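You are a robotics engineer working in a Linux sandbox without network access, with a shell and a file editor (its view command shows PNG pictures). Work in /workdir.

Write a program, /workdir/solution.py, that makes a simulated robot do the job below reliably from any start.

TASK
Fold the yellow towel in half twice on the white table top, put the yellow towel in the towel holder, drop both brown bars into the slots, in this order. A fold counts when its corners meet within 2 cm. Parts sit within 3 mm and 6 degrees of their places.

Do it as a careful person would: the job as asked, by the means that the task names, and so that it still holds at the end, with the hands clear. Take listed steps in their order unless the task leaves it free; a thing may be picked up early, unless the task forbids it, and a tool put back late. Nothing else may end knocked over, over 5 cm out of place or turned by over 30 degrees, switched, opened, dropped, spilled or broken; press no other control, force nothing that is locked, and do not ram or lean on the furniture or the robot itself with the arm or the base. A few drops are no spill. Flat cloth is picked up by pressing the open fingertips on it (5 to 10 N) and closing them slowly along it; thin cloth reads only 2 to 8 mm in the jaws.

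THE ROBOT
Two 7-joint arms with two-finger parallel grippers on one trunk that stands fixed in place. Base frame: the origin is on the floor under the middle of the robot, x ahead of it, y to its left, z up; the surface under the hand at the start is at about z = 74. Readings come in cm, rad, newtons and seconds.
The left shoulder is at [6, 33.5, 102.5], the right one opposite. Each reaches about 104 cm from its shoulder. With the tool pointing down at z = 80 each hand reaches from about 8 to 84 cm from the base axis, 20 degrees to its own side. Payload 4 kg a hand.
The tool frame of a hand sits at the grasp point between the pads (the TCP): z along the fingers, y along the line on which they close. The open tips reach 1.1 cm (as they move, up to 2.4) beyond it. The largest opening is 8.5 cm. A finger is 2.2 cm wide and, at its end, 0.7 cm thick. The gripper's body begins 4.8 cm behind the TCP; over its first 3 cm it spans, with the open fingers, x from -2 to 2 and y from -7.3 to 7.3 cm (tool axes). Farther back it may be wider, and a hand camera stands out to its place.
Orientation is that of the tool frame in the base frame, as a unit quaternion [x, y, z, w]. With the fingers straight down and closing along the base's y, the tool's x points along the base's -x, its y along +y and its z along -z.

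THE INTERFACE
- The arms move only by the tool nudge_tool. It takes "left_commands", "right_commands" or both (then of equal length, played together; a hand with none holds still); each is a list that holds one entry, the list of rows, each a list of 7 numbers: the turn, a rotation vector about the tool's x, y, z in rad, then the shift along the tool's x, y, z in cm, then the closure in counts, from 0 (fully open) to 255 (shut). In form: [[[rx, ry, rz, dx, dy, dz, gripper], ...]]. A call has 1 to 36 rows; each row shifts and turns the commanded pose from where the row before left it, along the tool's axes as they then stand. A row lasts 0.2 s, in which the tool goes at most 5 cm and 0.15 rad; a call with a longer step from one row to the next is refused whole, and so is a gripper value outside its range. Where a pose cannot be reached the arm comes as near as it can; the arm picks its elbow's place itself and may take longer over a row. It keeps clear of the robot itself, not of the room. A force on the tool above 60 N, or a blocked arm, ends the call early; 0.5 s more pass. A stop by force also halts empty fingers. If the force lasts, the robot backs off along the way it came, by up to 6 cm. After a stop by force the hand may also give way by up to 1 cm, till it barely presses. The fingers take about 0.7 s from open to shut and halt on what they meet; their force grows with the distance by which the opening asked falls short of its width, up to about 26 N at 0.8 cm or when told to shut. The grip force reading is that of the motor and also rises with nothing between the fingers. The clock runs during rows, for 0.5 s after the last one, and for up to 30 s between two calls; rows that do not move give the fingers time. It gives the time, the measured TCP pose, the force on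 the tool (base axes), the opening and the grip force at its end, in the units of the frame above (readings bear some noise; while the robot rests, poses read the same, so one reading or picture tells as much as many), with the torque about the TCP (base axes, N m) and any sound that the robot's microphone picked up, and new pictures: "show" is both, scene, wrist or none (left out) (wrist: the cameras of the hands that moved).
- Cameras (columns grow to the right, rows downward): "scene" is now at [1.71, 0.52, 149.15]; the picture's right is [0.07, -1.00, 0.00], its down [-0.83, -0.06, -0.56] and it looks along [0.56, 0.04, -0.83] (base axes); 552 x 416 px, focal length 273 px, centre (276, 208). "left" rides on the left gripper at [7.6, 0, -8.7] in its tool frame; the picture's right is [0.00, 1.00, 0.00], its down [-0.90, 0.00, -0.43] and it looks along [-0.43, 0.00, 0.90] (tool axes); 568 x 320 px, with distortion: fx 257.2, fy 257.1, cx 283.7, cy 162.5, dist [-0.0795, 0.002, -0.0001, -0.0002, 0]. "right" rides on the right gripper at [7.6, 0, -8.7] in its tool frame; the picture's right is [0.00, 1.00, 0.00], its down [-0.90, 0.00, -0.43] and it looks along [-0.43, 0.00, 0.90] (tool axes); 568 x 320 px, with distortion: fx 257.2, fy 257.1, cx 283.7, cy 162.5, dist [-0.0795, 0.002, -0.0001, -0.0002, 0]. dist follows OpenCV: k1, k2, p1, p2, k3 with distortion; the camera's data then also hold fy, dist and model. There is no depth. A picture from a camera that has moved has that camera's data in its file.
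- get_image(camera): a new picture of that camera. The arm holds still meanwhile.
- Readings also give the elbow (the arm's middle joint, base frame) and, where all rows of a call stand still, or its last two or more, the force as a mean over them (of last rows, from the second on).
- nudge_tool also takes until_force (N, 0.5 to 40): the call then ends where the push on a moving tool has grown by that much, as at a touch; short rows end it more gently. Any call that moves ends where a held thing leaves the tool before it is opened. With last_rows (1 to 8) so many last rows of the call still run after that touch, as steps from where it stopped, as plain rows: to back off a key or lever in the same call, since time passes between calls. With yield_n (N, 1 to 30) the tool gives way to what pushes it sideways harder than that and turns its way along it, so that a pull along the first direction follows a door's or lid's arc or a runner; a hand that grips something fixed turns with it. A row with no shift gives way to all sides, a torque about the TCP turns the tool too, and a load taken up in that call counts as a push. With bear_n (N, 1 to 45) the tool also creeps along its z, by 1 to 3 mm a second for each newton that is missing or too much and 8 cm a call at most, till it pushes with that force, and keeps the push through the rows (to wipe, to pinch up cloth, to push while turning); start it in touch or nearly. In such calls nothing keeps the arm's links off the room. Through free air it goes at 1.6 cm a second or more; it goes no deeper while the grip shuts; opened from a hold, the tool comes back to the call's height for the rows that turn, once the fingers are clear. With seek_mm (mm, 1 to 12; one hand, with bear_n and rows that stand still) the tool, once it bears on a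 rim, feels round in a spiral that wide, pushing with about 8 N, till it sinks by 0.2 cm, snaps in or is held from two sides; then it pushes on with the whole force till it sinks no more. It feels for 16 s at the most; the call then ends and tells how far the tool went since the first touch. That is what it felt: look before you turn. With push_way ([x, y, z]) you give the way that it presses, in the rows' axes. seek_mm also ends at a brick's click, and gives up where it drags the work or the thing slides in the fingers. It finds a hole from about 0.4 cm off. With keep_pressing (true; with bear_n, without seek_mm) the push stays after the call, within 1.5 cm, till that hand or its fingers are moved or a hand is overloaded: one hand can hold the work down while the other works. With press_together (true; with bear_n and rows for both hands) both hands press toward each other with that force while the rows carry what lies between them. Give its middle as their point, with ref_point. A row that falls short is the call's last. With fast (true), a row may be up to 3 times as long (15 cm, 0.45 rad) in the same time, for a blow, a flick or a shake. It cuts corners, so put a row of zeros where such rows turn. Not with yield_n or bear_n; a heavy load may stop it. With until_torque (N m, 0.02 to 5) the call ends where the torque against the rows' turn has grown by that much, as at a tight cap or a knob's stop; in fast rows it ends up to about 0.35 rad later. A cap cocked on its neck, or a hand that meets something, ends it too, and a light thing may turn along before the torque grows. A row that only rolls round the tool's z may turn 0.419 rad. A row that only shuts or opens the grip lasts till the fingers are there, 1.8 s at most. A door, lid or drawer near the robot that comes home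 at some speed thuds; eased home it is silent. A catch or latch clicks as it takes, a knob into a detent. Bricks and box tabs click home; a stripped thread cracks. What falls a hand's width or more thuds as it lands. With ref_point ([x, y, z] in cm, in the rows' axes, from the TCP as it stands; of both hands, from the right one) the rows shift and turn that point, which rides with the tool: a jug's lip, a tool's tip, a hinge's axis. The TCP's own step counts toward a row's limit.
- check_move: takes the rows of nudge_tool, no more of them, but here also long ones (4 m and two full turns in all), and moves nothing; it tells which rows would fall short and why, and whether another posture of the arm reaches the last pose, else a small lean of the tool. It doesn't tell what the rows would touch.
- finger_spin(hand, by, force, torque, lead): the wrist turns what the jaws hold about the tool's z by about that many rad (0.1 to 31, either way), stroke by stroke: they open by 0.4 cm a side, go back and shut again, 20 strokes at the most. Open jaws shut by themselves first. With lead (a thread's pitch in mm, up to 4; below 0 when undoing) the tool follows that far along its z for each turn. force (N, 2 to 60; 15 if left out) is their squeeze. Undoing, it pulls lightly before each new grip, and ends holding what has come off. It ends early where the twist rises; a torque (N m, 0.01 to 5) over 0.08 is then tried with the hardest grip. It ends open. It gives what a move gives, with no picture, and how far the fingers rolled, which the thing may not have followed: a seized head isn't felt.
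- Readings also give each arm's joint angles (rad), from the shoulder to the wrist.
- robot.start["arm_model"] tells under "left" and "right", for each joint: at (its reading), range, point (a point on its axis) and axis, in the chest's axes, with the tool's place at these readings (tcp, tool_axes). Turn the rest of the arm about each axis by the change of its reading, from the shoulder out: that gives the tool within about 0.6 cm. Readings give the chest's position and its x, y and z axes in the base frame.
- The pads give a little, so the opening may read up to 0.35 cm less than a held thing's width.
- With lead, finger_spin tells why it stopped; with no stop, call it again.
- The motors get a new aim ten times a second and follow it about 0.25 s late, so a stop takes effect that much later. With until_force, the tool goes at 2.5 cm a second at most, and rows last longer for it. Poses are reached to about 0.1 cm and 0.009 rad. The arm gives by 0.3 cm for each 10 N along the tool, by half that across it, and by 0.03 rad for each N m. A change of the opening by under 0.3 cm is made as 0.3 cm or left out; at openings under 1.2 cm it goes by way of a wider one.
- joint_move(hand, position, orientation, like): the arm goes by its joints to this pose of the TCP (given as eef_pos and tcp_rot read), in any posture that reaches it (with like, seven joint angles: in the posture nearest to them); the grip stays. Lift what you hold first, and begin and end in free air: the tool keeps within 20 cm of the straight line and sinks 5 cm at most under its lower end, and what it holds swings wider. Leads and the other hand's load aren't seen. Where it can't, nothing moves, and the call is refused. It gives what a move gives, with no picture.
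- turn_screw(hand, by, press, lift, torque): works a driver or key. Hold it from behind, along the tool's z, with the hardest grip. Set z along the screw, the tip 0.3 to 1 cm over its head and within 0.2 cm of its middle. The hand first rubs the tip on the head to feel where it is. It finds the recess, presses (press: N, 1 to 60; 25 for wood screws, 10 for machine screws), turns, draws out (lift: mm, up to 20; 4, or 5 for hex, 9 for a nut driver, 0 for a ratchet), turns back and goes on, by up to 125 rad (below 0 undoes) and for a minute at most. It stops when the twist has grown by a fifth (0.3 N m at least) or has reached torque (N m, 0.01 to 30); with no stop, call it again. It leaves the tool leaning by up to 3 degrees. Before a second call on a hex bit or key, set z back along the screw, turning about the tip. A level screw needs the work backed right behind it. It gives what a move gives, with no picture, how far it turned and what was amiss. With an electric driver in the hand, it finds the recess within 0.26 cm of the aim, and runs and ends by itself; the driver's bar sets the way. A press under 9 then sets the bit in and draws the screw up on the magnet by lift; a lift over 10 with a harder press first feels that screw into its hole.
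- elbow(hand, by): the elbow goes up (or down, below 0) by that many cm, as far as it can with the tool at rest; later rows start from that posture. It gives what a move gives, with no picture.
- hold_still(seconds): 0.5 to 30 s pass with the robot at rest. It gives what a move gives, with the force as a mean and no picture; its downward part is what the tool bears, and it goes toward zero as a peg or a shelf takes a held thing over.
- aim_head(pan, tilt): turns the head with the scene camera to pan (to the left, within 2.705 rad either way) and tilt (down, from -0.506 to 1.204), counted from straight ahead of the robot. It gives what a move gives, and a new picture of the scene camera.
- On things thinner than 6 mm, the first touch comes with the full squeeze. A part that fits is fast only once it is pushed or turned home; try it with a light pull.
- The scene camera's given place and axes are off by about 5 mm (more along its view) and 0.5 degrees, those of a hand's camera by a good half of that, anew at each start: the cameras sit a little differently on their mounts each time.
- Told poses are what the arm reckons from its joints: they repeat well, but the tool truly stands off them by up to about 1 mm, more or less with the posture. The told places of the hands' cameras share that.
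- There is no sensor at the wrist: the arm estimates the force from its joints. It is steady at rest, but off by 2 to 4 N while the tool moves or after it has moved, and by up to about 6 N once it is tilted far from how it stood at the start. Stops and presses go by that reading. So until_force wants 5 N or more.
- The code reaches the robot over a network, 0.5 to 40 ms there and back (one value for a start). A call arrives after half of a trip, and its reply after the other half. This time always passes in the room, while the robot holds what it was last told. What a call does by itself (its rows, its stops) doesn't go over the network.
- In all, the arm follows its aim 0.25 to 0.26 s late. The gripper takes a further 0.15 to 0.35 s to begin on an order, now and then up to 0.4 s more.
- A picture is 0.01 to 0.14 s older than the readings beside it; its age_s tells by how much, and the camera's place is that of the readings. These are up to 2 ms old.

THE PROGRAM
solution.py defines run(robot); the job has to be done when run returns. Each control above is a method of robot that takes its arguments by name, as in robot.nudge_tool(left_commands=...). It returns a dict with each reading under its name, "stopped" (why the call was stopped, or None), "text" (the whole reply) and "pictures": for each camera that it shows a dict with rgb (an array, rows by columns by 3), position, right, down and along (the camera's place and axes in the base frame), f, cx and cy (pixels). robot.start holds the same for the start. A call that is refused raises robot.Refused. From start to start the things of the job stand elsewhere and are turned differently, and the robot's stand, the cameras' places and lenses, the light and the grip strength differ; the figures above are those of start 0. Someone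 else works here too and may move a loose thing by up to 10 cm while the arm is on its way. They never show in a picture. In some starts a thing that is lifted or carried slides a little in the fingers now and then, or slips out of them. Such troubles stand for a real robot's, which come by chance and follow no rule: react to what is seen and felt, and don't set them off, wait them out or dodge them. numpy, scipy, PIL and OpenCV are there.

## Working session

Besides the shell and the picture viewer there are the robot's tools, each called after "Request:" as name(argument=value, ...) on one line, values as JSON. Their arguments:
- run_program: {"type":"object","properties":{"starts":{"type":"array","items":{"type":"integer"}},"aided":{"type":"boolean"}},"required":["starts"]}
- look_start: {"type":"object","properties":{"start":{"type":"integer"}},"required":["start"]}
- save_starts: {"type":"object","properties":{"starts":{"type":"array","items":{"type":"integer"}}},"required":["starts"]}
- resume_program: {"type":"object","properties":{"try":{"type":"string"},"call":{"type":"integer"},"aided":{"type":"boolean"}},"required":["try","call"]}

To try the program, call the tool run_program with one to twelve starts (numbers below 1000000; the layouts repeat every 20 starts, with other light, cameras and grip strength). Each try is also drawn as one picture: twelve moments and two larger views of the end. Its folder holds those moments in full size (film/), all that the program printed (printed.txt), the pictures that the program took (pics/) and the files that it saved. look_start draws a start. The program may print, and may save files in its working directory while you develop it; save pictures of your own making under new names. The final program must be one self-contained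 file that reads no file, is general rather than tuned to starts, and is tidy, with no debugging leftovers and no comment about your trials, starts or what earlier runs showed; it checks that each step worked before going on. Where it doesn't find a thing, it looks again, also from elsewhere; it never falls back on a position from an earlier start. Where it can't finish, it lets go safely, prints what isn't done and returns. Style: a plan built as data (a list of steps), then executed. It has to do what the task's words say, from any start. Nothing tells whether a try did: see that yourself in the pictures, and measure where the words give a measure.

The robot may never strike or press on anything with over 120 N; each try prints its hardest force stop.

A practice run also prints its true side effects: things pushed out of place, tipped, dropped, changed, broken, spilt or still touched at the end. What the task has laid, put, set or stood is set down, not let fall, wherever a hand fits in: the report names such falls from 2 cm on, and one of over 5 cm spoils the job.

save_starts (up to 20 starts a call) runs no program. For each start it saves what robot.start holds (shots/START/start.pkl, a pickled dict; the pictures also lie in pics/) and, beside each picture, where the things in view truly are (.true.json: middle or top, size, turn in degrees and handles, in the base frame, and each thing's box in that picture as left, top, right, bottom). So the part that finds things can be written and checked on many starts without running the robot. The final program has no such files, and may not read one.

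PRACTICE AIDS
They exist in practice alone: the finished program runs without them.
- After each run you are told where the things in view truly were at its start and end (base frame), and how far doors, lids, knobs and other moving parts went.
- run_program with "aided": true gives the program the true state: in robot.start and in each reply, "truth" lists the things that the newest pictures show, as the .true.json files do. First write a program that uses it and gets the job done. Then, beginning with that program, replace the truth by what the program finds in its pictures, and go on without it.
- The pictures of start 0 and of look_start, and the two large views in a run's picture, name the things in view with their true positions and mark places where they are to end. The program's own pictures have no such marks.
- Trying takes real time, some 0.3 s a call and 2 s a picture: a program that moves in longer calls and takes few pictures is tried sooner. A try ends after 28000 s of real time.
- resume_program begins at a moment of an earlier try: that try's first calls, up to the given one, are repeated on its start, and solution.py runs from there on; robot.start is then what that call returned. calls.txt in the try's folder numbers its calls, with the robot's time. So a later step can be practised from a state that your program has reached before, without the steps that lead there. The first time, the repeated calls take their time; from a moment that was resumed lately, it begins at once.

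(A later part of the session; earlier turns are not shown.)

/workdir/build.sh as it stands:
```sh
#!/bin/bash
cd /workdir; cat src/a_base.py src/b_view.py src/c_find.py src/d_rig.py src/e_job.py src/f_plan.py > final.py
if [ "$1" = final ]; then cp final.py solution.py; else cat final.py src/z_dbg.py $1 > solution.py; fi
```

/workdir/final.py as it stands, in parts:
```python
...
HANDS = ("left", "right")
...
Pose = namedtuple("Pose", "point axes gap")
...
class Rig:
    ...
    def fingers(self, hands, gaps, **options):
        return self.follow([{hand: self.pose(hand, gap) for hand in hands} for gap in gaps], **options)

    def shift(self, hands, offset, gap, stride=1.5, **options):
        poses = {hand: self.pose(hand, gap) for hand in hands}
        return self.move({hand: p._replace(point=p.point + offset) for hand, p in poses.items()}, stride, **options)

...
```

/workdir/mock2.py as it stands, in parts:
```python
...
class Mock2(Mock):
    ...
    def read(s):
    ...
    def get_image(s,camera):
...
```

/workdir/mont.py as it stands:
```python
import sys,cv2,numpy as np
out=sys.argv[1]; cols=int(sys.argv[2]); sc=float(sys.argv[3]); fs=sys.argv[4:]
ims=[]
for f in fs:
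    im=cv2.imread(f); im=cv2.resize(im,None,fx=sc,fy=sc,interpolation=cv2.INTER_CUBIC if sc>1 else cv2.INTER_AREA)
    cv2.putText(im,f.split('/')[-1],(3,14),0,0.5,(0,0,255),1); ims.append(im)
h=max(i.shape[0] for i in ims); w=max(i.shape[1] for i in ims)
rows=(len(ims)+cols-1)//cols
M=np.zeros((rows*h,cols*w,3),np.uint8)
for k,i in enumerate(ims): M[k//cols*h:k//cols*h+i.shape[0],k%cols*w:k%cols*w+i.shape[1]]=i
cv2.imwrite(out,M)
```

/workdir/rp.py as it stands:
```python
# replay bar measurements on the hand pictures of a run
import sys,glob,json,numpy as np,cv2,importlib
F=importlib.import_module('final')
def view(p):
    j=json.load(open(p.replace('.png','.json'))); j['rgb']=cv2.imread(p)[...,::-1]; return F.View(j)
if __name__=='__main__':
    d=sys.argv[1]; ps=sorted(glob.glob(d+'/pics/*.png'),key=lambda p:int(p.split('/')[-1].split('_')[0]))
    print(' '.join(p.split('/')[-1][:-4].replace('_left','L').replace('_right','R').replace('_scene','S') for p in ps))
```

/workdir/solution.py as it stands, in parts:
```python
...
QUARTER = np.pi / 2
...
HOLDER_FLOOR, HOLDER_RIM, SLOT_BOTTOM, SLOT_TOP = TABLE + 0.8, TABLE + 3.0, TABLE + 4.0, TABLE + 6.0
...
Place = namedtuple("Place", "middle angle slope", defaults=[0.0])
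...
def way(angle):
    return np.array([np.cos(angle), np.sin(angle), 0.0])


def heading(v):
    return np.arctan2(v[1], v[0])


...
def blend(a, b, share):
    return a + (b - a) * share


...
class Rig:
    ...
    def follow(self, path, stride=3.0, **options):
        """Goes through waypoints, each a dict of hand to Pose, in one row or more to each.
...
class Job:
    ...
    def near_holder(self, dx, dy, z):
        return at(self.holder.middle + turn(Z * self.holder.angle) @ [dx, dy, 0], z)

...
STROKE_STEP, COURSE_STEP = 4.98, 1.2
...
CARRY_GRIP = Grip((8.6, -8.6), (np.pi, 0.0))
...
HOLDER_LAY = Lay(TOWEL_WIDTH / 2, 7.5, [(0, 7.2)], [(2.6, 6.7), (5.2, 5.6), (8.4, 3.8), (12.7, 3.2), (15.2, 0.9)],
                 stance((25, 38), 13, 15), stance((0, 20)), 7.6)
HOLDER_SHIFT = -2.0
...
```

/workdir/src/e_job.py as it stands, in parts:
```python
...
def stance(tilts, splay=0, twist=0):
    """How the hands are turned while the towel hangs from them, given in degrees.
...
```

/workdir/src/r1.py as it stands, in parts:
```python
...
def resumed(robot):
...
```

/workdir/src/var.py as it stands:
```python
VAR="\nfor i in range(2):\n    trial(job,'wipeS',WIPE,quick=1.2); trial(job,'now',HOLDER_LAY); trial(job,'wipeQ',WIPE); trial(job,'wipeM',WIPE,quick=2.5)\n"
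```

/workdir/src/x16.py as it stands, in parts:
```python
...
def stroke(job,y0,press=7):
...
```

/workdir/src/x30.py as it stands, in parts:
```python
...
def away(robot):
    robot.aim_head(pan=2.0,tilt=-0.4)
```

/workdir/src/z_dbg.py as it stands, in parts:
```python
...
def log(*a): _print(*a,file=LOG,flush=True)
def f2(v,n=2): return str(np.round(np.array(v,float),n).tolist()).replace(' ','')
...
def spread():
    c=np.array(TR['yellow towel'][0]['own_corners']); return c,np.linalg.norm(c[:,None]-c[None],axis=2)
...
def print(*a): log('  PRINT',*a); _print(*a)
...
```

```bash
cd /workdir && cat src/z_dbg.py; echo; sed -n 74,92p runs/148_start313/calls.txt | cut -c1-100; for s in 310 311 312 314 315 316 317 318 319; do echo -n "$s: "; awk '$4=="joint_move" && $2>150 {print $1; exit}' runs/148_start$s/calls.txt; done; python3 mont.py /tmp/m2.png 4 0.56 $(for s in 310 311 312 313 314 315 316 317 318 319; do ls runs/148_start$s/pics/*left.png | awk -F/ '{n=substr($NF,1,3)+0; if(n>112 && !d){print; d=1}}'; done) $(for s in 300 301 302 303 305 306; do ls runs/*_start$s/pics/*left.png | awk -F/ '{n=substr($NF,1,3)+0; if(n>112 && !d){print; d=1}}'; done)
```

```text
# ---- debug wrapper
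import pickle, sys, traceback
LOG=open('log.txt','w'); HIST=[]; TR={}; NP=[0]; TAG=['']
def log(*a): _print(*a,file=LOG,flush=True)
def f2(v,n=2): return str(np.round(np.array(v,float),n).tolist()).replace(' ','')
class Spy:
    def __init__(s,r): s.r=r; s.start=r.start; s.Refused=r.Refused; s.n=0; s.note(r.start)
    def note(s,r):
        if r.get('pictures') and r.get('truth'):
            seen={}
            for t in r['truth']:
                if 'centre' in t: seen.setdefault(t['name'],{})[tuple(t['centre'])]=t
            TR.update({k:list(v.values()) for k,v in seen.items()})
    def __getattr__(s,name):
        def call(**k):
            r=getattr(s.r,name)(**k); s.n+=1; s.note(r)
            HIST.append(dict(n=s.n,tag=TAG[0],name=name,kw={a:b for a,b in k.items()},r={a:b for a,b in r.items() if a!='pictures'},pic={c:{a:b for a,b in p.items() if a!='rgb'} for c,p in (r.get('pictures') or {}).items()}))
            if r.get('stopped'): log('   #%d STOP'%s.n,r['stopped'][:110])
            for l in r.get('text','').split('\n'):
                if 'out of reach' in l: log('   #%d'%s.n,l[:150])
            return r
        return call
def wrap(name,after):
    f=globals()[name]
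    def g(*a,**k):
        r=f(*a,**k)
        try: after(r,*a,**k)
        except Exception as e: log('   dbg error',name,repr(e))
        return r
    globals()[name]=g
def spread():
    c=np.array(TR['yellow towel'][0]['own_corners']); return c,np.linalg.norm(c[:,None]-c[None],axis=2)
def _towel(r,job,*a):
    c,d=spread(); o=np.array(TR['yellow towel'][0]['corners'])
    log(' #%d towel'%SPY.n,'sides',f2(side_lengths(r),1),'mid-err',f2((r.mean(0)-o.mean(0))[:2],1),'own',f2(c[[3,2,1]]-c[0],1),'F1 %.1f %.1f M %.1f'%(d[0,3],d[1,2],d.max()),'top',TR['yellow towel'][0]['top_z'])
def _holder(r,job,*a):
    t=TR['towel holder'][0]; r=job.holder
    log(' #%d holder'%SPY.n,f2((r.middle-t['centre'])[:2]),'%.2f'%np.degrees(r.angle),t['yaw'],f2(t['centre'][:2],1))
def _bar(r,job,hand,g):
    b,rolled=r; t=min(TR['holder bar'],key=lambda t:apart(t['centre'],b.middle))
    log(' #%d bar'%SPY.n,hand,f2(np.array(t['centre'])-at(job.holder.middle,0),1),'err',f2(b.middle+Z-t['centre']),'%.1f'%((np.degrees(b.angle)-t['yaw']+90)%180-90),'slope %.0f'%np.degrees(b.slope),'tilt',t['tilt'],'ROLLED'*int(rolled))
def _cloth(r,rig,*a):
    rig.robot.get_image(camera='right'); log('   #%d gaps'%SPY.n,rig.gap('left'),rig.gap('right'),rig.state['left_grasp_force'],rig.state['right_grasp_force'])
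def _stowed(r,job):
    c,d=spread(); log(' #%d stowed'%SPY.n,r,'M %.1f'%d.max(),'mid',f2((np.array(TR['yellow towel'][0]['centre'])-TR['towel holder'][0]['centre'])[:2],1),'top',TR['yellow towel'][0]['top_z'])
def _hang(r,rig,*a):
    rig.robot.get_image(camera='right'); c,d=spread(); log('   #%d hang'%SPY.n,f2(c[[3,2,1]]-c[0],1),'gaps',rig.gap('left'),rig.gap('right'),rig.state['left_grasp_force'],rig.state['right_grasp_force'])
wrap('lift',_hang)
wrap('measure_towel',_towel); wrap('look_at_holder',_holder); wrap('line_up',_holder); wrap('locate_bar',_bar); wrap('finish_pinch',_cloth); wrap('stowed',_stowed)
PLAN=[s._replace(check=stowed) if s.name.startswith('put') else s for s in PLAN]
_run=run; _attempt=attempt
def attempt(job,step):
    TAG[0]=step.name; log('#%d t=%.0f'%(SPY.n,job.rig.state['t']),step.name); ok=_attempt(job,step)
    if step.action is survey and ok: m=job.rig.mounts['left']; log('  mount',f2(np.degrees(m[:3])),f2(m[3:])); _holder(0,job)
    pickle.dump(HIST,open('hist.pkl','wb')); return ok
_print=print
def print(*a): log('  PRINT',*a); _print(*a)
def run(robot):
    global SPY
    SPY=Spy(robot)
    try: _run(SPY)
    except Exception: log(traceback.format_exc()); raise
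    finally:
        pickle.dump(HIST,open('hist.pkl','wb'))
        away(robot)
def away(robot):
    try:
        r=Rig(robot); r.state=robot.hold_still(seconds=0.5); r.seat('right',np.array([30,-65.,100]),-QUARTER); r.seat('right',np.array([3,-78.,92]),-QUARTER)
        robot.get_image(camera='right'); robot.aim_head(pan=2.0,tilt=-0.4)
    except Exception as e: log('end',e)

74 136.7 s hold_still
75 136.7 s get_image
76 139.1 s nudge_tool
77 141.2 s nudge_tool
78 148.9 s nudge_tool
79 150.7 s nudge_tool
80 153.9 s nudge_tool
81 158.8 s nudge_tool
82 159.9 s elbow
83 164.0 s nudge_tool
84 165.0 s hold_still
85 165.1 s get_image
86 169.2 s nudge_tool
87 171.4 s nudge_tool
88 172.1 s nudge_tool
89 176.0 s nudge_tool
90 178.3 s nudge_tool
91 179.6 s nudge_tool
92 185.6 s joint_move
310: 92
311: 92
312: 92
314: 92
315: 92
316: 92
317: 92
318: 92
319: 92
```

View /tmp/m2.png

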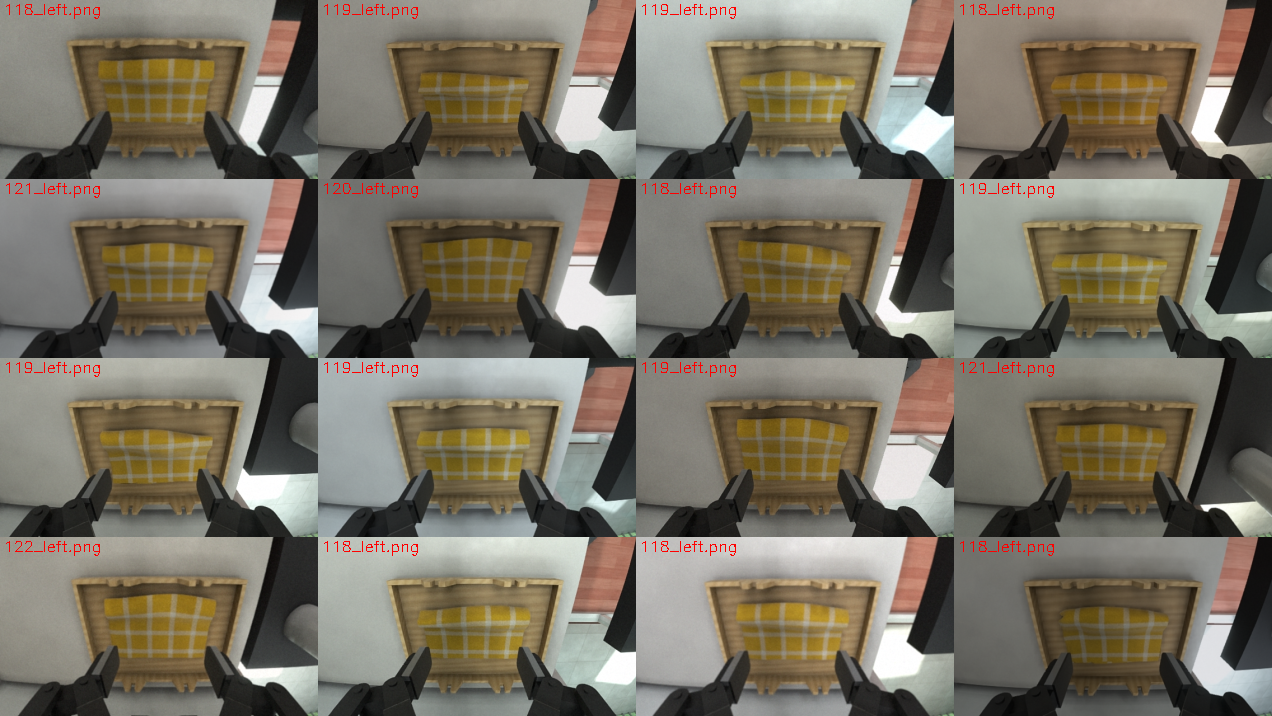

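```bash
cd /workdir && python3 mkres3.py 148_313:88 148_311:88 148_312:88 148_317:88 148_318:88 148_319:88 148_310:88 148_315:88 > src/r1.py && grep STATES= src/r1.py | cut -c1-900
cat > src/x36.py <<'EOF'
def state(job,name):
    t=TR['yellow towel'][0]; c,d=spread(); o=np.array(t['corners']); H=np.array(TR['towel holder'][0]['centre'])
    log('%-8s'%name,'y',f2(np.sort(o[:,1]-H[1]),1),'top %.1f'%(t['top_z']-HOLDER_FLOOR),'midz %.1f'%(t['centre'][2]-HOLDER_FLOOR),{k:v for k,v in t.items() if 'open' in k or 'spread' in k or 'flat' in k},'c0',f2(c[0,:2]-H[:2],1),'M %.1f'%d.max(),'H',f2((H-job.holder.middle)[:2],1))
def shot(job,name,cams=('right',)):
    for c in cams: job.rig.robot.get_image(camera=c)
    state(job,name)
def lay_poses(job,lay=HOLDER_LAY,shift=HOLDER_SHIFT):
    goal,toward=job.near_holder(0, shift, HOLDER_FLOOR), way(job.holder.angle - QUARTER)
    landed, end = HOLDER_LAY.stroke[-1][0], HOLDER_LAY.course[-1][0]
    start = Place(goal + toward * (lay.hang - lay.length / 2 - end), heading(toward) + QUARTER)
    def poses(run, height, turns=None, gap=0.0):
        if turns is None: turns = blend(lay.first, lay.last, min(1,max(0, (run - landed) / (end - landed))) ** 2)
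        return CARRY_GRIP.poses(Place(start.middle + toward * run, start.angle), goal[2] + height, gap, turns, toward)
    return poses
def course(job,lay=HOLDER_LAY):
    P=lay_poses(job,lay); job.rig.follow([P(*p) for p in lay.course],COURSE_STEP); return P
def finish(job):
    job.rig.robot.get_image(camera='left'); shot(job,'end'); 
def run(robot):
    job,name=resumed(robot); exec(VAR,globals(),dict(job=job,rig=job.rig))
    away(robot)
EOF
cat > v8.sh <<'EOF'
#!/bin/bash
cd /workdir; python3 -c "import sys;print('VAR=%r'%sys.argv[1])" "$1" > src/var.py; ./build.sh "src/r1.py src/var.py src/x36.py"; python3 -c "import ast;ast.parse(open('solution.py').read())"
EOF
chmod +x v8.sh; cat last.sh
./v8.sh "
course(job); shot(job,'held',('left','right','scene')); log(TR['yellow towel'][0].keys())
for g in (1.4,3,5,7.6):
    rig.fingers(HANDS,[g,g]); shot(job,'g%.1f'%g,('left','right'))
rig.shift(HANDS,Z*8,7.6); finish(job)
"
```

```text
STATES={'148_313:88': (172.1, [-0.00079, 0.00647, -9e-05, -0.00395, -0.09757, 0.36803], [48.97, 30.6], 0.03), '148_311:88': (179.3, [-0.00376, 0.00156, 0.00181, 0.23668, 0.02391, -0.01907], [54.12, 35.55], 0.07), '148_312:88': (176.0, [0.00078, -0.00175, -0.00315, -0.05666, 0.13248, 0.26598], [54.07, 40.54], 0.12), '148_317:88': (171.1, [-0.00212, 0.00524, -0.00656, -0.08005, -0.30498, 0.31155], [43.94, 35.52], 0.06), '148_318:88': (186.6, [-0.00129, -0.00135, 0.00472, 0.51612, 0.08739, -0.26783], [39.0, 40.47], -0.24), '148_319:88': (168.8, [-0.00673, -0.00086, 0.00373, 0.09891, -0.00148, -0.19238], [53.99, 30.47], -0.03), '148_310:88': (174.2, [-0.00386, 0.00245, -0.00027, 0.09699, 0.15716, 0.7366], [48.97, 25.43], 0.1), '148_315:88': (179.2, [0.00292, -0.0001, -0.001, 0.32149, 0.28102, 0.03012], [49.1, 40.47], -0.07)}
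#!/bin/bash
cd /workdir; for d in $(ls -d runs/* | tail -$1); do echo $d; cat $d/log.txt; done
```

Request:
resume_program(try="148_start313", call=88, aided=true)

```text
start 313: the program ran to its end; ended at 196 s after 24 calls; force stops 0; side effects: none; picture: runs/149_start313/film.png
truly, at the start (base frame, cm): yellow towel middle [55.1, -5.0, 74.1], its own corners [[71.3, 14.7, 74.1], [42.1, 16.8, 74.1], [39.0, -24.5, 74.1], [68.2, -26.9, 74.1]], 100% lying open; white table top top [63.5, -26.5, 74.0], turned 90.0 degrees; towel holder top [49.0, 30.5, 74.8], turned 90.0 degrees; holder bar middle [43.9, -32.1, 75.0], turned 178.0 degrees; holder bar middle [52.3, -42.3, 75.0], turned 153.0 degrees; towel holder middle [49.0, 30.5, 77.0], turned -90.0 degrees; teal mailer left inner wall middle [43.5, -48.8, 74.1], turned to 0.0 degrees (shut 90.0, open 0.0); teal mailer left wall top middle [43.5, -51.7, 74.1], turned to 0.0 degrees (shut 90.0, open 0.0); teal mailer left outer wall middle [43.5, -54.7, 74.1], turned to -0.0 degrees (shut 90.0, open 0.0); teal mailer left back ear middle [51.4, -55.4, 74.1], turned to 0.0 degrees (shut 90.0, open 0.0)
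truly, at the end (base frame, cm): yellow towel middle [49.3, 30.4, 75.8], its own corners [[39.1, 36.6, 75.4], [39.3, 36.3, 74.9], [39.4, 36.2, 75.1], [39.4, 36.4, 75.2]], 20% lying open; towel holder top [49.0, 30.5, 74.8], turned 90.0 degrees; towel holder middle [49.0, 30.5, 77.0], turned -90.0 degrees; teal mailer right front ear middle [35.6, -76.6, 74.1], turned to -0.0 degrees (shut 90.0, open 0.0); teal mailer front wall middle [35.5, -66.0, 74.1], turned to 0.0 degrees (shut 90.0, open 0.0); teal mailer right outer wall middle [43.5, -77.2, 74.1], turned to -0.0 degrees (shut 90.0, open 0.0); teal mailer right wall top middle [43.5, -80.2, 74.1], turned to 0.0 degrees (shut 90.0, open 0.0)
truly, parts that move: teal mailer left inner wall turns from 90 (shut) to 0 (open) degrees: 0 at the start, 0 to 0 on the way, 0 at the end; teal mailer left wall top turns from 90 (shut) to 0 (open) degrees: 0 at the start, 0 to 0 on the way, 0 at the end; teal mailer left outer wall turns from 90 (shut) to 0 (open) degrees: -0 at the start, -0 to -0 on the way, -0 at the end; teal mailer left back ear turns from 90 (shut) to 0 (open) degrees: 0 at the start, 0 to 0 on the way, 0 at the end; teal mailer left front ear turns from 90 (shut) to 0 (open) degrees: -0 at the start, -0 to -0 on the way, -0 at the end; teal mailer front wall turns from 90 (shut) to 0 (open) degrees: 0 at the start, 0 to 0 on the way, 0 at the end; teal mailer back wall turns from 90 (shut) to 0 (open) degrees: -0 at the start, -0 to -0 on the way, -0 at the end; teal mailer right outer wall turns from 90 (shut) to 0 (open) degrees: -0 at the start, -0 to -0 on the way, -0 at the end
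```

```bash
cd /workdir && ./last.sh 1; python3 rp.py runs/149_start313; D=runs/149_start313/pics; python3 mont.py /tmp/m1.png 3 0.75 $(ls $D/*left.png | sed -n 2,7p) $(ls $D/*right.png | sed -n 2,7p)
```

```text
runs/149_start313
148_313:88
held     y [-3.5,-1.9,5.4,5.7] top 5.1 midz 1.3 {'lies_open': 0.17} c0 [-9.9,5.7] M 0.6 H [0.0,-0.1]
dict_keys(['name', 'centre', 'corners', 'top_z', 'own_corners', 'lies_open'])
g1.4     y [-3.4,-2.4,5.7,6.0] top 5.0 midz 1.2 {'lies_open': 0.17} c0 [-9.9,6.0] M 0.6 H [0.0,-0.1]
g3.0     y [-3.9,-3.3,5.9,6.1] top 4.9 midz 1.2 {'lies_open': 0.18} c0 [-9.9,6.1] M 0.6 H [0.0,-0.1]
g5.0     y [-4.7,-4.3,5.9,6.1] top 4.3 midz 1.0 {'lies_open': 0.19} c0 [-9.9,6.1] M 0.6 H [0.0,-0.1]
g7.6     y [-5.1,-5.0,5.9,6.1] top 3.5 midz 1.0 {'lies_open': 0.2} c0 [-9.9,6.1] M 0.6 H [0.0,-0.1]
end      y [-5.1,-5.0,5.9,6.1] top 3.5 midz 1.0 {'lies_open': 0.2} c0 [-9.9,6.1] M 0.6 H [0.0,-0.1]
112L 113R 114S 116L 117R 119L 120R 122L 123R 125L 126R 128L 129R 134R 135S
```

View /tmp/m1.png

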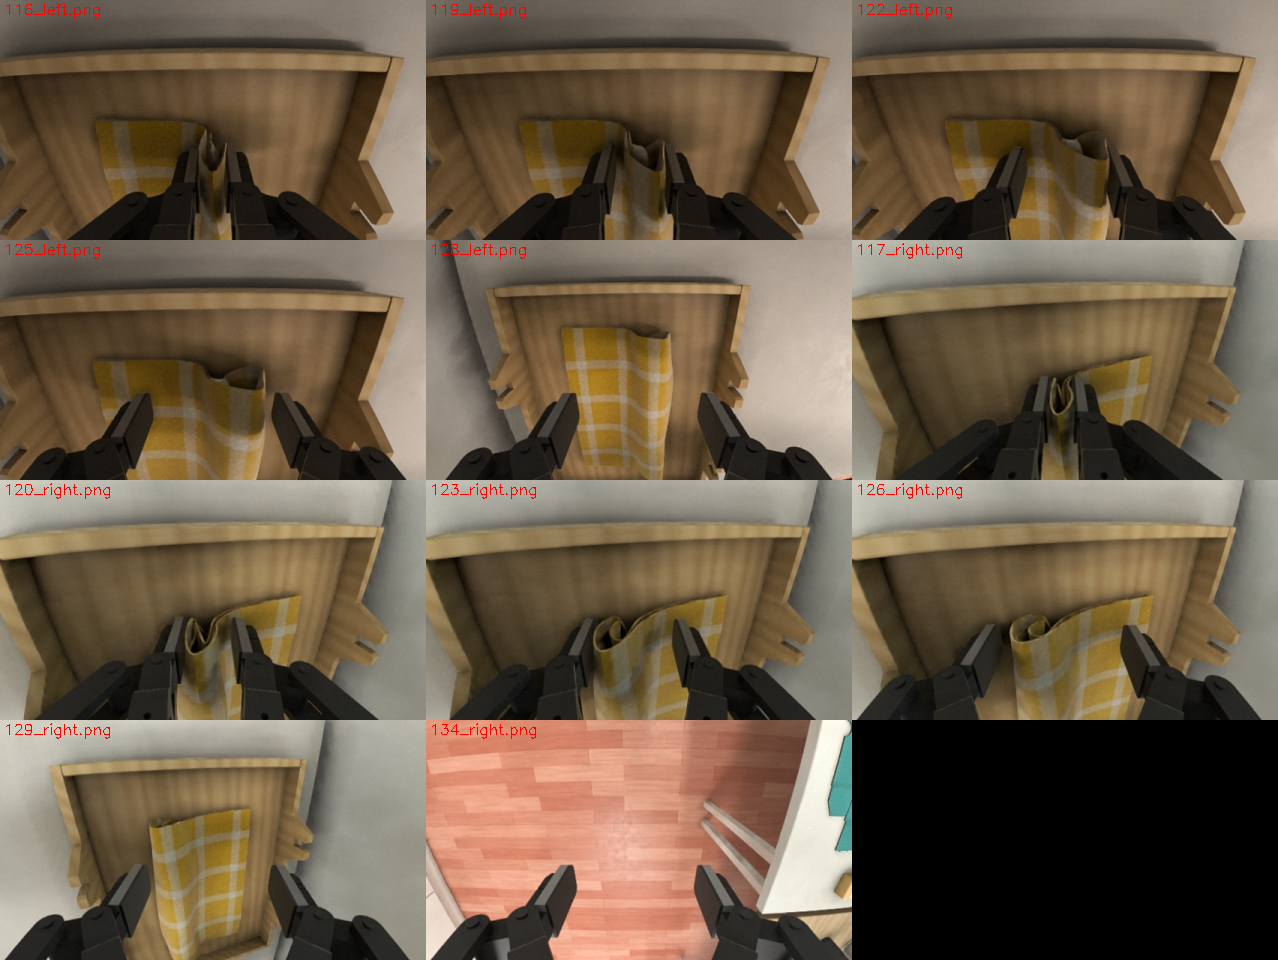

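```bash
cd /workdir && python3 - <<'EOF'
s=open('src/x36.py').read()
s=s.replace("def finish(job):","""def front(job,P,run,height,gap,tilts=(15,20)):
    toward=way(job.holder.angle - QUARTER); out={}
    for h,(point,axes,_) in P(run,height,stance(tilts),gap).items():
        jaws=axes[:,1]*np.sign(axes[:,1]@toward); out[h]=Pose(point-jaws*gap/2,axes,gap)
    return out
def drag(job,d,n,gap,step=0.6):
    rig=job.rig; toward=way(job.holder.angle - QUARTER)
    rig.fingers(HANDS,[gap]*5,bear_n=n); shot(job,'pressed',('left','right'))
    rig.shift(HANDS,toward*d,gap,step,bear_n=n); shot(job,'dragged',('left','right'))
def finish(job):""")
open('src/x36.py','w').write(s)
EOF
./v8.sh "
P=course(job); E=15.2
rig.follow([front(job,P,E+0.3,0.5,0)]); 
rig.follow([front(job,P,E+1.5,0.5,g) for g in (1.4,2.4,2.4)],1.2); shot(job,'open',('left','right'))
rig.follow([front(job,P,E+1.5,1.8,3),front(job,P,E-0.2,1.8,4),front(job,P,E-1.0,0.8,5)],0.8); shot(job,'back',('left','right'))
drag(job,6,4,5)
rig.shift(HANDS,Z*8,5); finish(job)
"
```

```text
(no output)
```

Request:
resume_program(try="148_start313", call=88, aided=true)

```text
start 313: the program ran to its end; ended at 200 s after 23 calls; force stops 0; side effects: none; picture: runs/150_start313/film.png
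truly, at the start (base frame, cm): yellow towel middle [55.1, -5.0, 74.1], its own corners [[71.3, 14.7, 74.1], [42.1, 16.8, 74.1], [39.0, -24.5, 74.1], [68.2, -26.9, 74.1]], 100% lying open; white table top top [63.5, -26.5, 74.0], turned 90.0 degrees; towel holder top [49.0, 30.5, 74.8], turned 90.0 degrees; holder bar middle [43.9, -32.1, 75.0], turned 178.0 degrees; holder bar middle [52.3, -42.3, 75.0], turned 153.0 degrees; towel holder middle [49.0, 30.5, 77.0], turned -90.0 degrees; teal mailer left inner wall middle [43.5, -48.8, 74.1], turned to 0.0 degrees (shut 90.0, open 0.0); teal mailer left wall top middle [43.5, -51.7, 74.1], turned to 0.0 degrees (shut 90.0, open 0.0); teal mailer left outer wall middle [43.5, -54.7, 74.1], turned to -0.0 degrees (shut 90.0, open 0.0); teal mailer left back ear middle [51.4, -55.4, 74.1], turned to 0.0 degrees (shut 90.0, open 0.0)
truly, at the end (base frame, cm): yellow towel middle [49.4, 29.2, 75.6], its own corners [[39.8, 36.5, 75.4], [39.7, 35.8, 74.9], [39.8, 35.8, 75.1], [39.9, 36.0, 75.2]], 23% lying open; towel holder top [48.9, 29.6, 74.8], turned 91.0 degrees; towel holder middle [48.9, 29.6, 77.0], turned -89.0 degrees; teal mailer right front ear middle [35.6, -76.6, 74.1], turned to -0.0 degrees (shut 90.0, open 0.0); teal mailer front wall middle [35.5, -66.0, 74.1], turned to 0.0 degrees (shut 90.0, open 0.0); teal mailer right outer wall middle [43.5, -77.2, 74.1], turned to -0.0 degrees (shut 90.0, open 0.0); teal mailer right wall top middle [43.5, -80.2, 74.1], turned to 0.0 degrees (shut 90.0, open 0.0)
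truly, parts that move: teal mailer left inner wall turns from 90 (shut) to 0 (open) degrees: 0 at the start, 0 to 0 on the way, 0 at the end; teal mailer left wall top turns from 90 (shut) to 0 (open) degrees: 0 at the start, 0 to 0 on the way, 0 at the end; teal mailer left outer wall turns from 90 (shut) to 0 (open) degrees: -0 at the start, -0 to -0 on the way, -0 at the end; teal mailer left back ear turns from 90 (shut) to 0 (open) degrees: 0 at the start, 0 to 0 on the way, 0 at the end; teal mailer front wall turns from 90 (shut) to 0 (open) degrees: 0 at the start, 0 to 0 on the way, 0 at the end; teal mailer left front ear turns from 90 (shut) to 0 (open) degrees: -0 at the start, -0 to -0 on the way, -0 at the end; teal mailer right outer wall turns from 90 (shut) to 0 (open) degrees: -0 at the start, -0 to -0 on the way, -0 at the end; teal mailer back wall turns from 90 (shut) to 0 (open) degrees: -0 at the start, -0 to -0 on the way, -0 at the end
```

```bash
cd /workdir && ./last.sh 1; cat > mv.sh <<'EOF'
#!/bin/bash
cd /workdir; D=$(ls -d runs/* | tail -1)/pics; N=$(ls $D/*left.png | wc -l); python3 mont.py /tmp/m1.png $N ${1:-0.45} $(ls $D/*left.png) $(ls $D/*right.png | head -$N)
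EOF
chmod +x mv.sh; ./mv.sh 0.55
```

```text
runs/150_start313
148_313:88
open     y [-4.2,-3.9,5.3,5.4] top 4.7 midz 1.2 {'lies_open': 0.18} c0 [-9.9,5.3] M 0.6 H [0.0,-0.1]
back     y [-1.8,-0.6,6.3,6.8] top 4.3 midz 1.1 {'lies_open': 0.16} c0 [-9.6,6.8] M 1.0 H [0.0,-0.1]
pressed  y [-1.9,-0.6,6.6,6.7] top 4.2 midz 1.1 {'lies_open': 0.16} c0 [-9.7,6.7] M 0.9 H [0.0,-0.1]
dragged  y [-5.5,-4.5,5.2,7.0] top 3.9 midz 0.9 {'lies_open': 0.21} c0 [-9.1,7.0] M 0.9 H [-0.1,-1.0]
end      y [-7.2,-5.9,5.1,6.9] top 3.3 midz 0.8 {'lies_open': 0.23} c0 [-9.1,6.9] M 0.9 H [-0.1,-1.0]
```

View /tmp/m1.png

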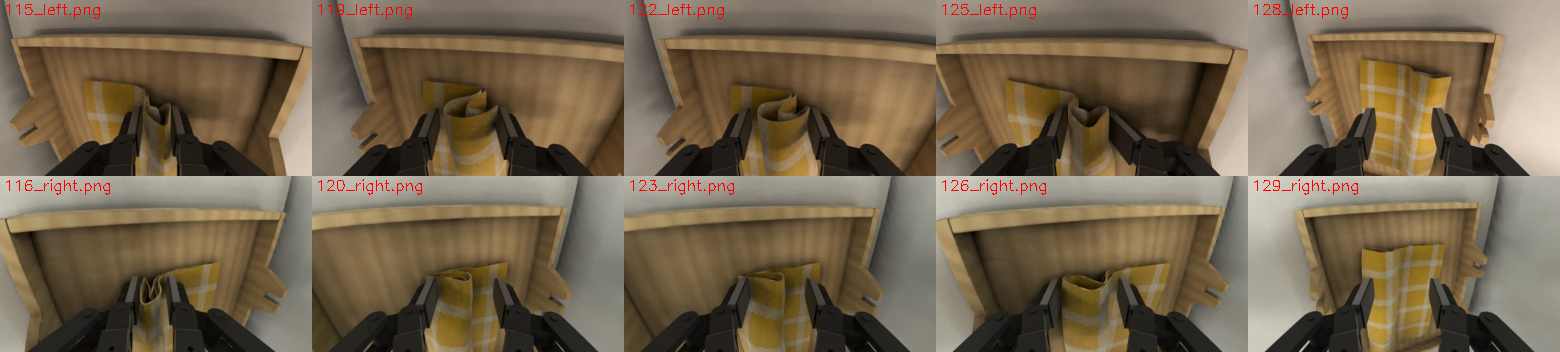

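```bash
cd /workdir && ./v8.sh "
P=course(job); E=15.2
rig.follow([P(E,2.4)],1.2); shot(job,'up',('left','right'))
for g in (1.4,2.4,3.6):
    rig.fingers(HANDS,[g,g]); shot(job,'g%.1f'%g,('left','right'))
rig.fingers(HANDS,[7.6,7.6]);rig.shift(HANDS,Z*8,7.6); finish(job)
"
```

```text
(no output)
```

Request:
resume_program(try="148_start313", call=88, aided=true)

```text
start 313: the program ran to its end; ended at 197 s after 22 calls; force stops 0; side effects: none; picture: runs/151_start313/film.png
truly, at the start (base frame, cm): yellow towel middle [55.1, -5.0, 74.1], its own corners [[71.3, 14.7, 74.1], [42.1, 16.8, 74.1], [39.0, -24.5, 74.1], [68.2, -26.9, 74.1]], 100% lying open; white table top top [63.5, -26.5, 74.0], turned 90.0 degrees; towel holder top [49.0, 30.5, 74.8], turned 90.0 degrees; holder bar middle [43.9, -32.1, 75.0], turned 178.0 degrees; holder bar middle [52.3, -42.3, 75.0], turned 153.0 degrees; towel holder middle [49.0, 30.5, 77.0], turned -90.0 degrees; teal mailer left inner wall middle [43.5, -48.8, 74.1], turned to 0.0 degrees (shut 90.0, open 0.0); teal mailer left wall top middle [43.5, -51.7, 74.1], turned to 0.0 degrees (shut 90.0, open 0.0); teal mailer left outer wall middle [43.5, -54.7, 74.1], turned to -0.0 degrees (shut 90.0, open 0.0); teal mailer left back ear middle [51.4, -55.4, 74.1], turned to 0.0 degrees (shut 90.0, open 0.0)
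truly, at the end (base frame, cm): yellow towel middle [49.3, 29.5, 75.7], its own corners [[39.2, 35.9, 75.4], [39.3, 35.6, 74.9], [39.4, 35.6, 75.1], [39.5, 35.8, 75.2]], 21% lying open; towel holder top [49.0, 30.5, 74.8], turned 90.0 degrees; towel holder middle [49.0, 30.5, 77.0], turned -90.0 degrees; teal mailer right front ear middle [35.6, -76.6, 74.1], turned to -0.0 degrees (shut 90.0, open 0.0); teal mailer front wall middle [35.5, -66.0, 74.1], turned to 0.0 degrees (shut 90.0, open 0.0); teal mailer right outer wall middle [43.5, -77.2, 74.1], turned to -0.0 degrees (shut 90.0, open 0.0); teal mailer right wall top middle [43.5, -80.2, 74.1], turned to 0.0 degrees (shut 90.0, open 0.0)
truly, parts that move: teal mailer left inner wall turns from 90 (shut) to 0 (open) degrees: 0 at the start, 0 to 0 on the way, 0 at the end; teal mailer left wall top turns from 90 (shut) to 0 (open) degrees: 0 at the start, 0 to 0 on the way, 0 at the end; teal mailer left outer wall turns from 90 (shut) to 0 (open) degrees: -0 at the start, -0 to -0 on the way, -0 at the end; teal mailer left back ear turns from 90 (shut) to 0 (open) degrees: 0 at the start, 0 to 0 on the way, 0 at the end; teal mailer front wall turns from 90 (shut) to 0 (open) degrees: 0 at the start, 0 to 0 on the way, 0 at the end; teal mailer left front ear turns from 90 (shut) to 0 (open) degrees: -0 at the start, -0 to -0 on the way, -0 at the end; teal mailer right outer wall turns from 90 (shut) to 0 (open) degrees: -0 at the start, -0 to -0 on the way, -0 at the end; teal mailer back wall turns from 90 (shut) to 0 (open) degrees: -0 at the start, -0 to -0 on the way, -0 at the end
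```

```bash
cd /workdir && ./last.sh 1; ./mv.sh 0.55
```

```text
runs/151_start313
148_313:88
up       y [-3.6,-1.9,4.7,5.2] top 6.7 midz 2.1 {'lies_open': 0.15} c0 [-9.8,5.2] M 0.6 H [0.0,-0.1]
g1.4     y [-3.4,-2.4,4.8,5.4] top 6.5 midz 1.9 {'lies_open': 0.16} c0 [-9.8,5.4] M 0.6 H [0.0,-0.1]
g2.4     y [-3.1,-2.8,5.0,5.5] top 6.3 midz 1.5 {'lies_open': 0.16} c0 [-9.8,5.5] M 0.6 H [0.0,-0.1]
g3.6     y [-4.3,-3.7,5.0,5.5] top 5.2 midz 1.2 {'lies_open': 0.17} c0 [-9.8,5.5] M 0.6 H [0.0,-0.1]
end      y [-7.0,-6.1,5.0,5.4] top 3.6 midz 0.9 {'lies_open': 0.21} c0 [-9.8,5.4] M 0.6 H [0.0,-0.1]
```

View /tmp/m1.png

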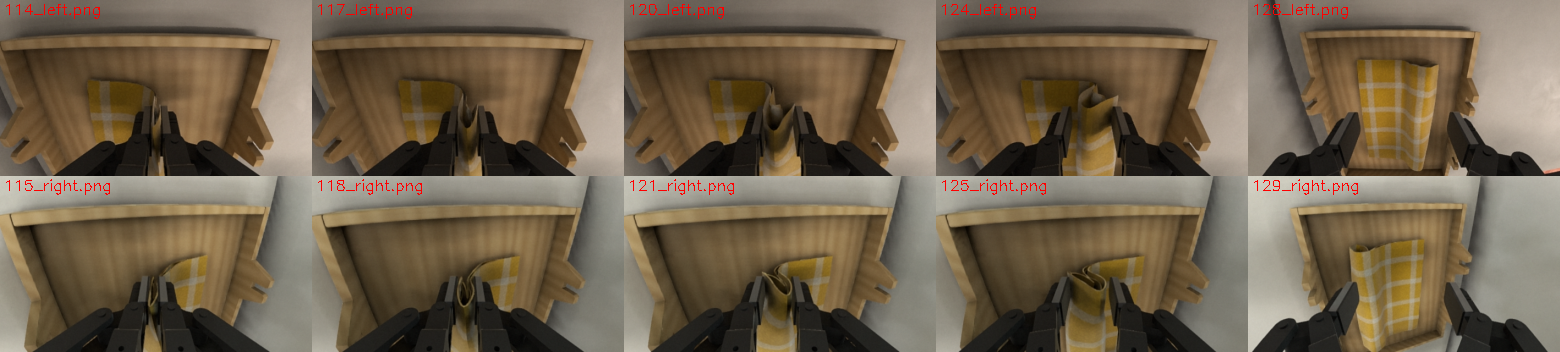

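```bash
cd /workdir && ./v8.sh "
P=course(job); E=15.2
release(rig,7.6); shot(job,'rel',('left','right'))
rig.follow([P(E+0.8,6),P(E+0.8,6),P(E+0.8,6)],2); rig.follow([P(E+0.8,2.0)],0.8); shot(job,'2.0',('left','right'))
rig.follow([P(E+0.8,0.8)],0.8); shot(job,'0.8',('left','right'))
rig.follow([P(E+3.8,0.8)],0.8); shot(job,'wipe',('left','right'))
rig.shift(HANDS,Z*8,0); finish(job)
"
```

```text
(no output)
```

Request:
resume_program(try="148_start313", call=88, aided=true)

```text
start 313: the program ran to its end; ended at 201 s after 24 calls; force stops 0; side effects: none; picture: runs/152_start313/film.png
truly, at the start (base frame, cm): yellow towel middle [55.1, -5.0, 74.1], its own corners [[71.3, 14.7, 74.1], [42.1, 16.8, 74.1], [39.0, -24.5, 74.1], [68.2, -26.9, 74.1]], 100% lying open; white table top top [63.5, -26.5, 74.0], turned 90.0 degrees; towel holder top [49.0, 30.5, 74.8], turned 90.0 degrees; holder bar middle [43.9, -32.1, 75.0], turned 178.0 degrees; holder bar middle [52.3, -42.3, 75.0], turned 153.0 degrees; towel holder middle [49.0, 30.5, 77.0], turned -90.0 degrees; teal mailer left inner wall middle [43.5, -48.8, 74.1], turned to 0.0 degrees (shut 90.0, open 0.0); teal mailer left wall top middle [43.5, -51.7, 74.1], turned to 0.0 degrees (shut 90.0, open 0.0); teal mailer left outer wall middle [43.5, -54.7, 74.1], turned to -0.0 degrees (shut 90.0, open 0.0); teal mailer left back ear middle [51.4, -55.4, 74.1], turned to 0.0 degrees (shut 90.0, open 0.0)
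truly, at the end (base frame, cm): yellow towel middle [49.0, 28.5, 75.6], its own corners [[38.5, 34.1, 75.4], [38.5, 34.1, 74.9], [38.7, 34.0, 75.1], [38.8, 34.2, 75.3]], 22% lying open; towel holder top [48.9, 30.3, 74.8], turned 91.0 degrees; towel holder middle [48.9, 30.3, 77.0], turned -89.0 degrees; teal mailer right front ear middle [35.6, -76.6, 74.1], turned to -0.0 degrees (shut 90.0, open 0.0); teal mailer front wall middle [35.5, -66.0, 74.1], turned to 0.0 degrees (shut 90.0, open 0.0); teal mailer right outer wall middle [43.5, -77.2, 74.1], turned to -0.0 degrees (shut 90.0, open 0.0); teal mailer right wall top middle [43.5, -80.2, 74.1], turned to 0.0 degrees (shut 90.0, open 0.0)
truly, parts that move: teal mailer left inner wall turns from 90 (shut) to 0 (open) degrees: 0 at the start, 0 to 0 on the way, 0 at the end; teal mailer left wall top turns from 90 (shut) to 0 (open) degrees: 0 at the start, 0 to 0 on the way, 0 at the end; teal mailer left outer wall turns from 90 (shut) to 0 (open) degrees: -0 at the start, -0 to -0 on the way, -0 at the end; teal mailer left back ear turns from 90 (shut) to 0 (open) degrees: 0 at the start, 0 to 0 on the way, 0 at the end; teal mailer front wall turns from 90 (shut) to 0 (open) degrees: 0 at the start, 0 to 0 on the way, 0 at the end; teal mailer left front ear turns from 90 (shut) to 0 (open) degrees: -0 at the start, -0 to -0 on the way, -0 at the end; teal mailer right outer wall turns from 90 (shut) to 0 (open) degrees: -0 at the start, -0 to -0 on the way, -0 at the end; teal mailer back wall turns from 90 (shut) to 0 (open) degrees: -0 at the start, -0 to -0 on the way, -0 at the end
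```

```bash
cd /workdir && ./last.sh 1; ./mv.sh 0.55
```

```text
runs/152_start313
148_313:88
rel      y [-5.4,-5.0,6.0,6.0] top 3.5 midz 0.9 {'lies_open': 0.21} c0 [-9.9,6.0] M 0.6 H [0.0,-0.1]
2.0      y [-6.1,-5.3,6.0,6.2] top 3.0 midz 0.8 {'lies_open': 0.2} c0 [-9.9,6.2] M 0.6 H [0.0,-0.1]
0.8      y [-6.3,-5.6,6.5,6.8] top 2.3 midz 0.6 {'lies_open': 0.22} c0 [-10.1,6.5] M 0.5 H [0.0,-0.1]
wipe     y [-9.0,-6.7,4.1,5.1] top 2.5 midz 0.6 {'lies_open': 0.23} c0 [-10.2,4.0] M 0.5 H [-0.1,-0.3]
end      y [-8.8,-6.7,3.8,5.2] top 2.8 midz 0.8 {'lies_open': 0.22} c0 [-10.4,3.8] M 0.5 H [-0.1,-0.3]
```

View /tmp/m1.png

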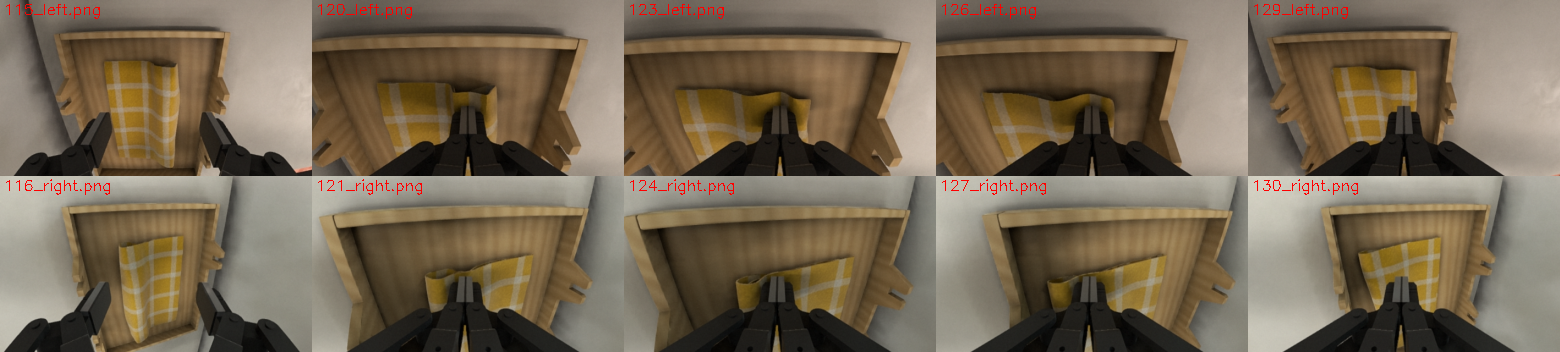

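```bash
cd /workdir && ./v8.sh "
P=course(job); E=15.2
release(rig,7.6); shot(job,'rel',('left','right'))
rig.follow([P(E+2.6,6)]*3,2); rig.follow([P(E+2.6,3.2),P(E+1.8,2.0)],0.8); shot(job,'2.0',('left','right'))
rig.follow([P(E+0.6,1.3)],0.8); shot(job,'1.3',('left','right'))
rig.follow([P(E-1.0,0.9)],0.8); shot(job,'0.9',('left','right'))
rig.shift(HANDS,Z*8,0); finish(job)
"
```

```text
(no output)
```

Request:
resume_program(try="148_start313", call=88, aided=true)

```text
start 313: the program ran to its end; ended at 201 s after 24 calls; force stops 0; side effects: none; picture: runs/153_start313/film.png
truly, at the start (base frame, cm): yellow towel middle [55.1, -5.0, 74.1], its own corners [[71.3, 14.7, 74.1], [42.1, 16.8, 74.1], [39.0, -24.5, 74.1], [68.2, -26.9, 74.1]], 100% lying open; white table top top [63.5, -26.5, 74.0], turned 90.0 degrees; towel holder top [49.0, 30.5, 74.8], turned 90.0 degrees; holder bar middle [43.9, -32.1, 75.0], turned 178.0 degrees; holder bar middle [52.3, -42.3, 75.0], turned 153.0 degrees; towel holder middle [49.0, 30.5, 77.0], turned -90.0 degrees; teal mailer left inner wall middle [43.5, -48.8, 74.1], turned to 0.0 degrees (shut 90.0, open 0.0); teal mailer left wall top middle [43.5, -51.7, 74.1], turned to 0.0 degrees (shut 90.0, open 0.0); teal mailer left outer wall middle [43.5, -54.7, 74.1], turned to -0.0 degrees (shut 90.0, open 0.0); teal mailer left back ear middle [51.4, -55.4, 74.1], turned to 0.0 degrees (shut 90.0, open 0.0)
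truly, at the end (base frame, cm): yellow towel middle [49.3, 32.8, 75.5], its own corners [[39.6, 40.0, 75.4], [39.7, 39.7, 74.9], [39.8, 39.7, 75.1], [39.8, 39.8, 75.2]], 24% lying open; towel holder middle [49.0, 30.5, 77.0], turned -90.0 degrees; teal mailer right front ear middle [35.6, -76.6, 74.1], turned to -0.0 degrees (shut 90.0, open 0.0); teal mailer front wall middle [35.5, -66.0, 74.1], turned to 0.0 degrees (shut 90.0, open 0.0); teal mailer right outer wall middle [43.5, -77.2, 74.1], turned to -0.0 degrees (shut 90.0, open 0.0); teal mailer right wall top middle [43.5, -80.2, 74.1], turned to 0.0 degrees (shut 90.0, open 0.0)
truly, parts that move: teal mailer left inner wall turns from 90 (shut) to 0 (open) degrees: 0 at the start, 0 to 0 on the way, 0 at the end; teal mailer left wall top turns from 90 (shut) to 0 (open) degrees: 0 at the start, 0 to 0 on the way, 0 at the end; teal mailer left outer wall turns from 90 (shut) to 0 (open) degrees: -0 at the start, -0 to -0 on the way, -0 at the end; teal mailer left back ear turns from 90 (shut) to 0 (open) degrees: 0 at the start, 0 to 0 on the way, 0 at the end; teal mailer front wall turns from 90 (shut) to 0 (open) degrees: 0 at the start, 0 to 0 on the way, 0 at the end; teal mailer left front ear turns from 90 (shut) to 0 (open) degrees: -0 at the start, -0 to -0 on the way, -0 at the end; teal mailer right outer wall turns from 90 (shut) to 0 (open) degrees: -0 at the start, -0 to -0 on the way, -0 at the end; teal mailer back wall turns from 90 (shut) to 0 (open) degrees: -0 at the start, -0 to -0 on the way, -0 at the end
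```

```bash
cd /workdir && ./last.sh 1; ./mv.sh 0.55
```

```text
runs/153_start313
148_313:88
rel      y [-5.4,-5.0,6.0,6.0] top 3.5 midz 0.9 {'lies_open': 0.21} c0 [-9.9,6.0] M 0.6 H [0.0,-0.1]
2.0      y [-5.9,-5.5,6.0,6.2] top 3.2 midz 0.8 {'lies_open': 0.21} c0 [-9.9,6.2] M 0.6 H [0.0,-0.1]
1.3      y [-5.0,-4.4,6.4,7.6] top 2.9 midz 0.7 {'lies_open': 0.22} c0 [-9.6,7.6] M 0.6 H [0.0,-0.1]
0.9      y [-3.5,-3.0,7.8,9.5] top 2.6 midz 0.6 {'lies_open': 0.22} c0 [-9.4,9.5] M 0.6 H [0.0,-0.1]
end      y [-4.7,-3.4,8.0,9.5] top 2.6 midz 0.7 {'lies_open': 0.24} c0 [-9.4,9.5] M 0.6 H [0.0,-0.1]
```

View /tmp/m1.png

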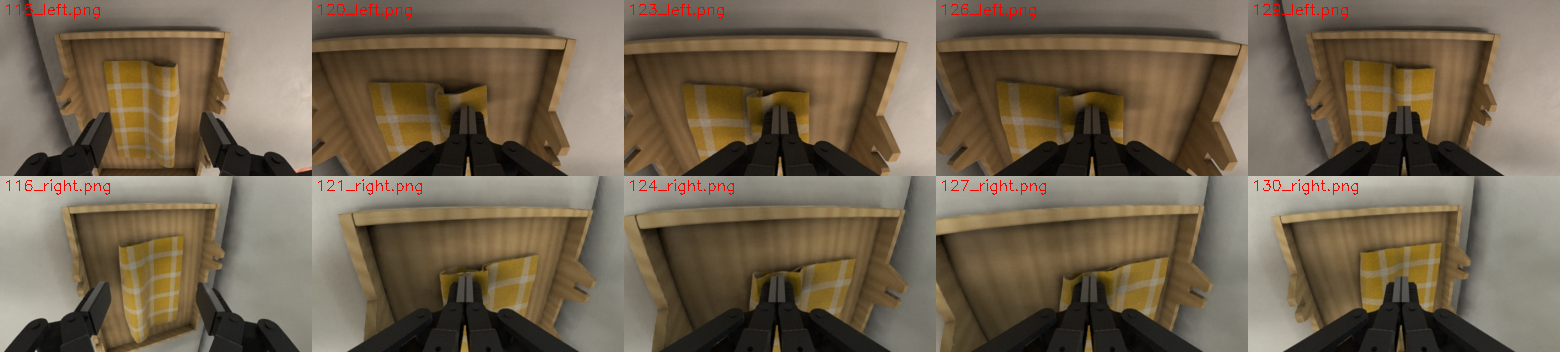

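```bash
cd /workdir && ./v8.sh "
P=course(job); E=15.2
release(rig,7.6); shot(job,'rel',('left','right'))
rig.follow([P(E+2.6,6)]*3,2); rig.follow([P(E+2.6,3.2),P(E+1.8,2.0),P(E+0.2,1.2),P(E-0.6,0.65)],0.8); shot(job,'back',('left','right'));log(rig.state['left_force'],rig.state['right_force'],rig.tip('left')[2],rig.tip('right')[2])
rig.follow([P(E+1.5,0.65)],0.8); shot(job,'f1',('left','right'))
rig.follow([P(E+3.5,0.65)],0.8); shot(job,'f2',('left','right'))
rig.shift(HANDS,Z*8,0); finish(job)
"
```

```text
(no output)
```

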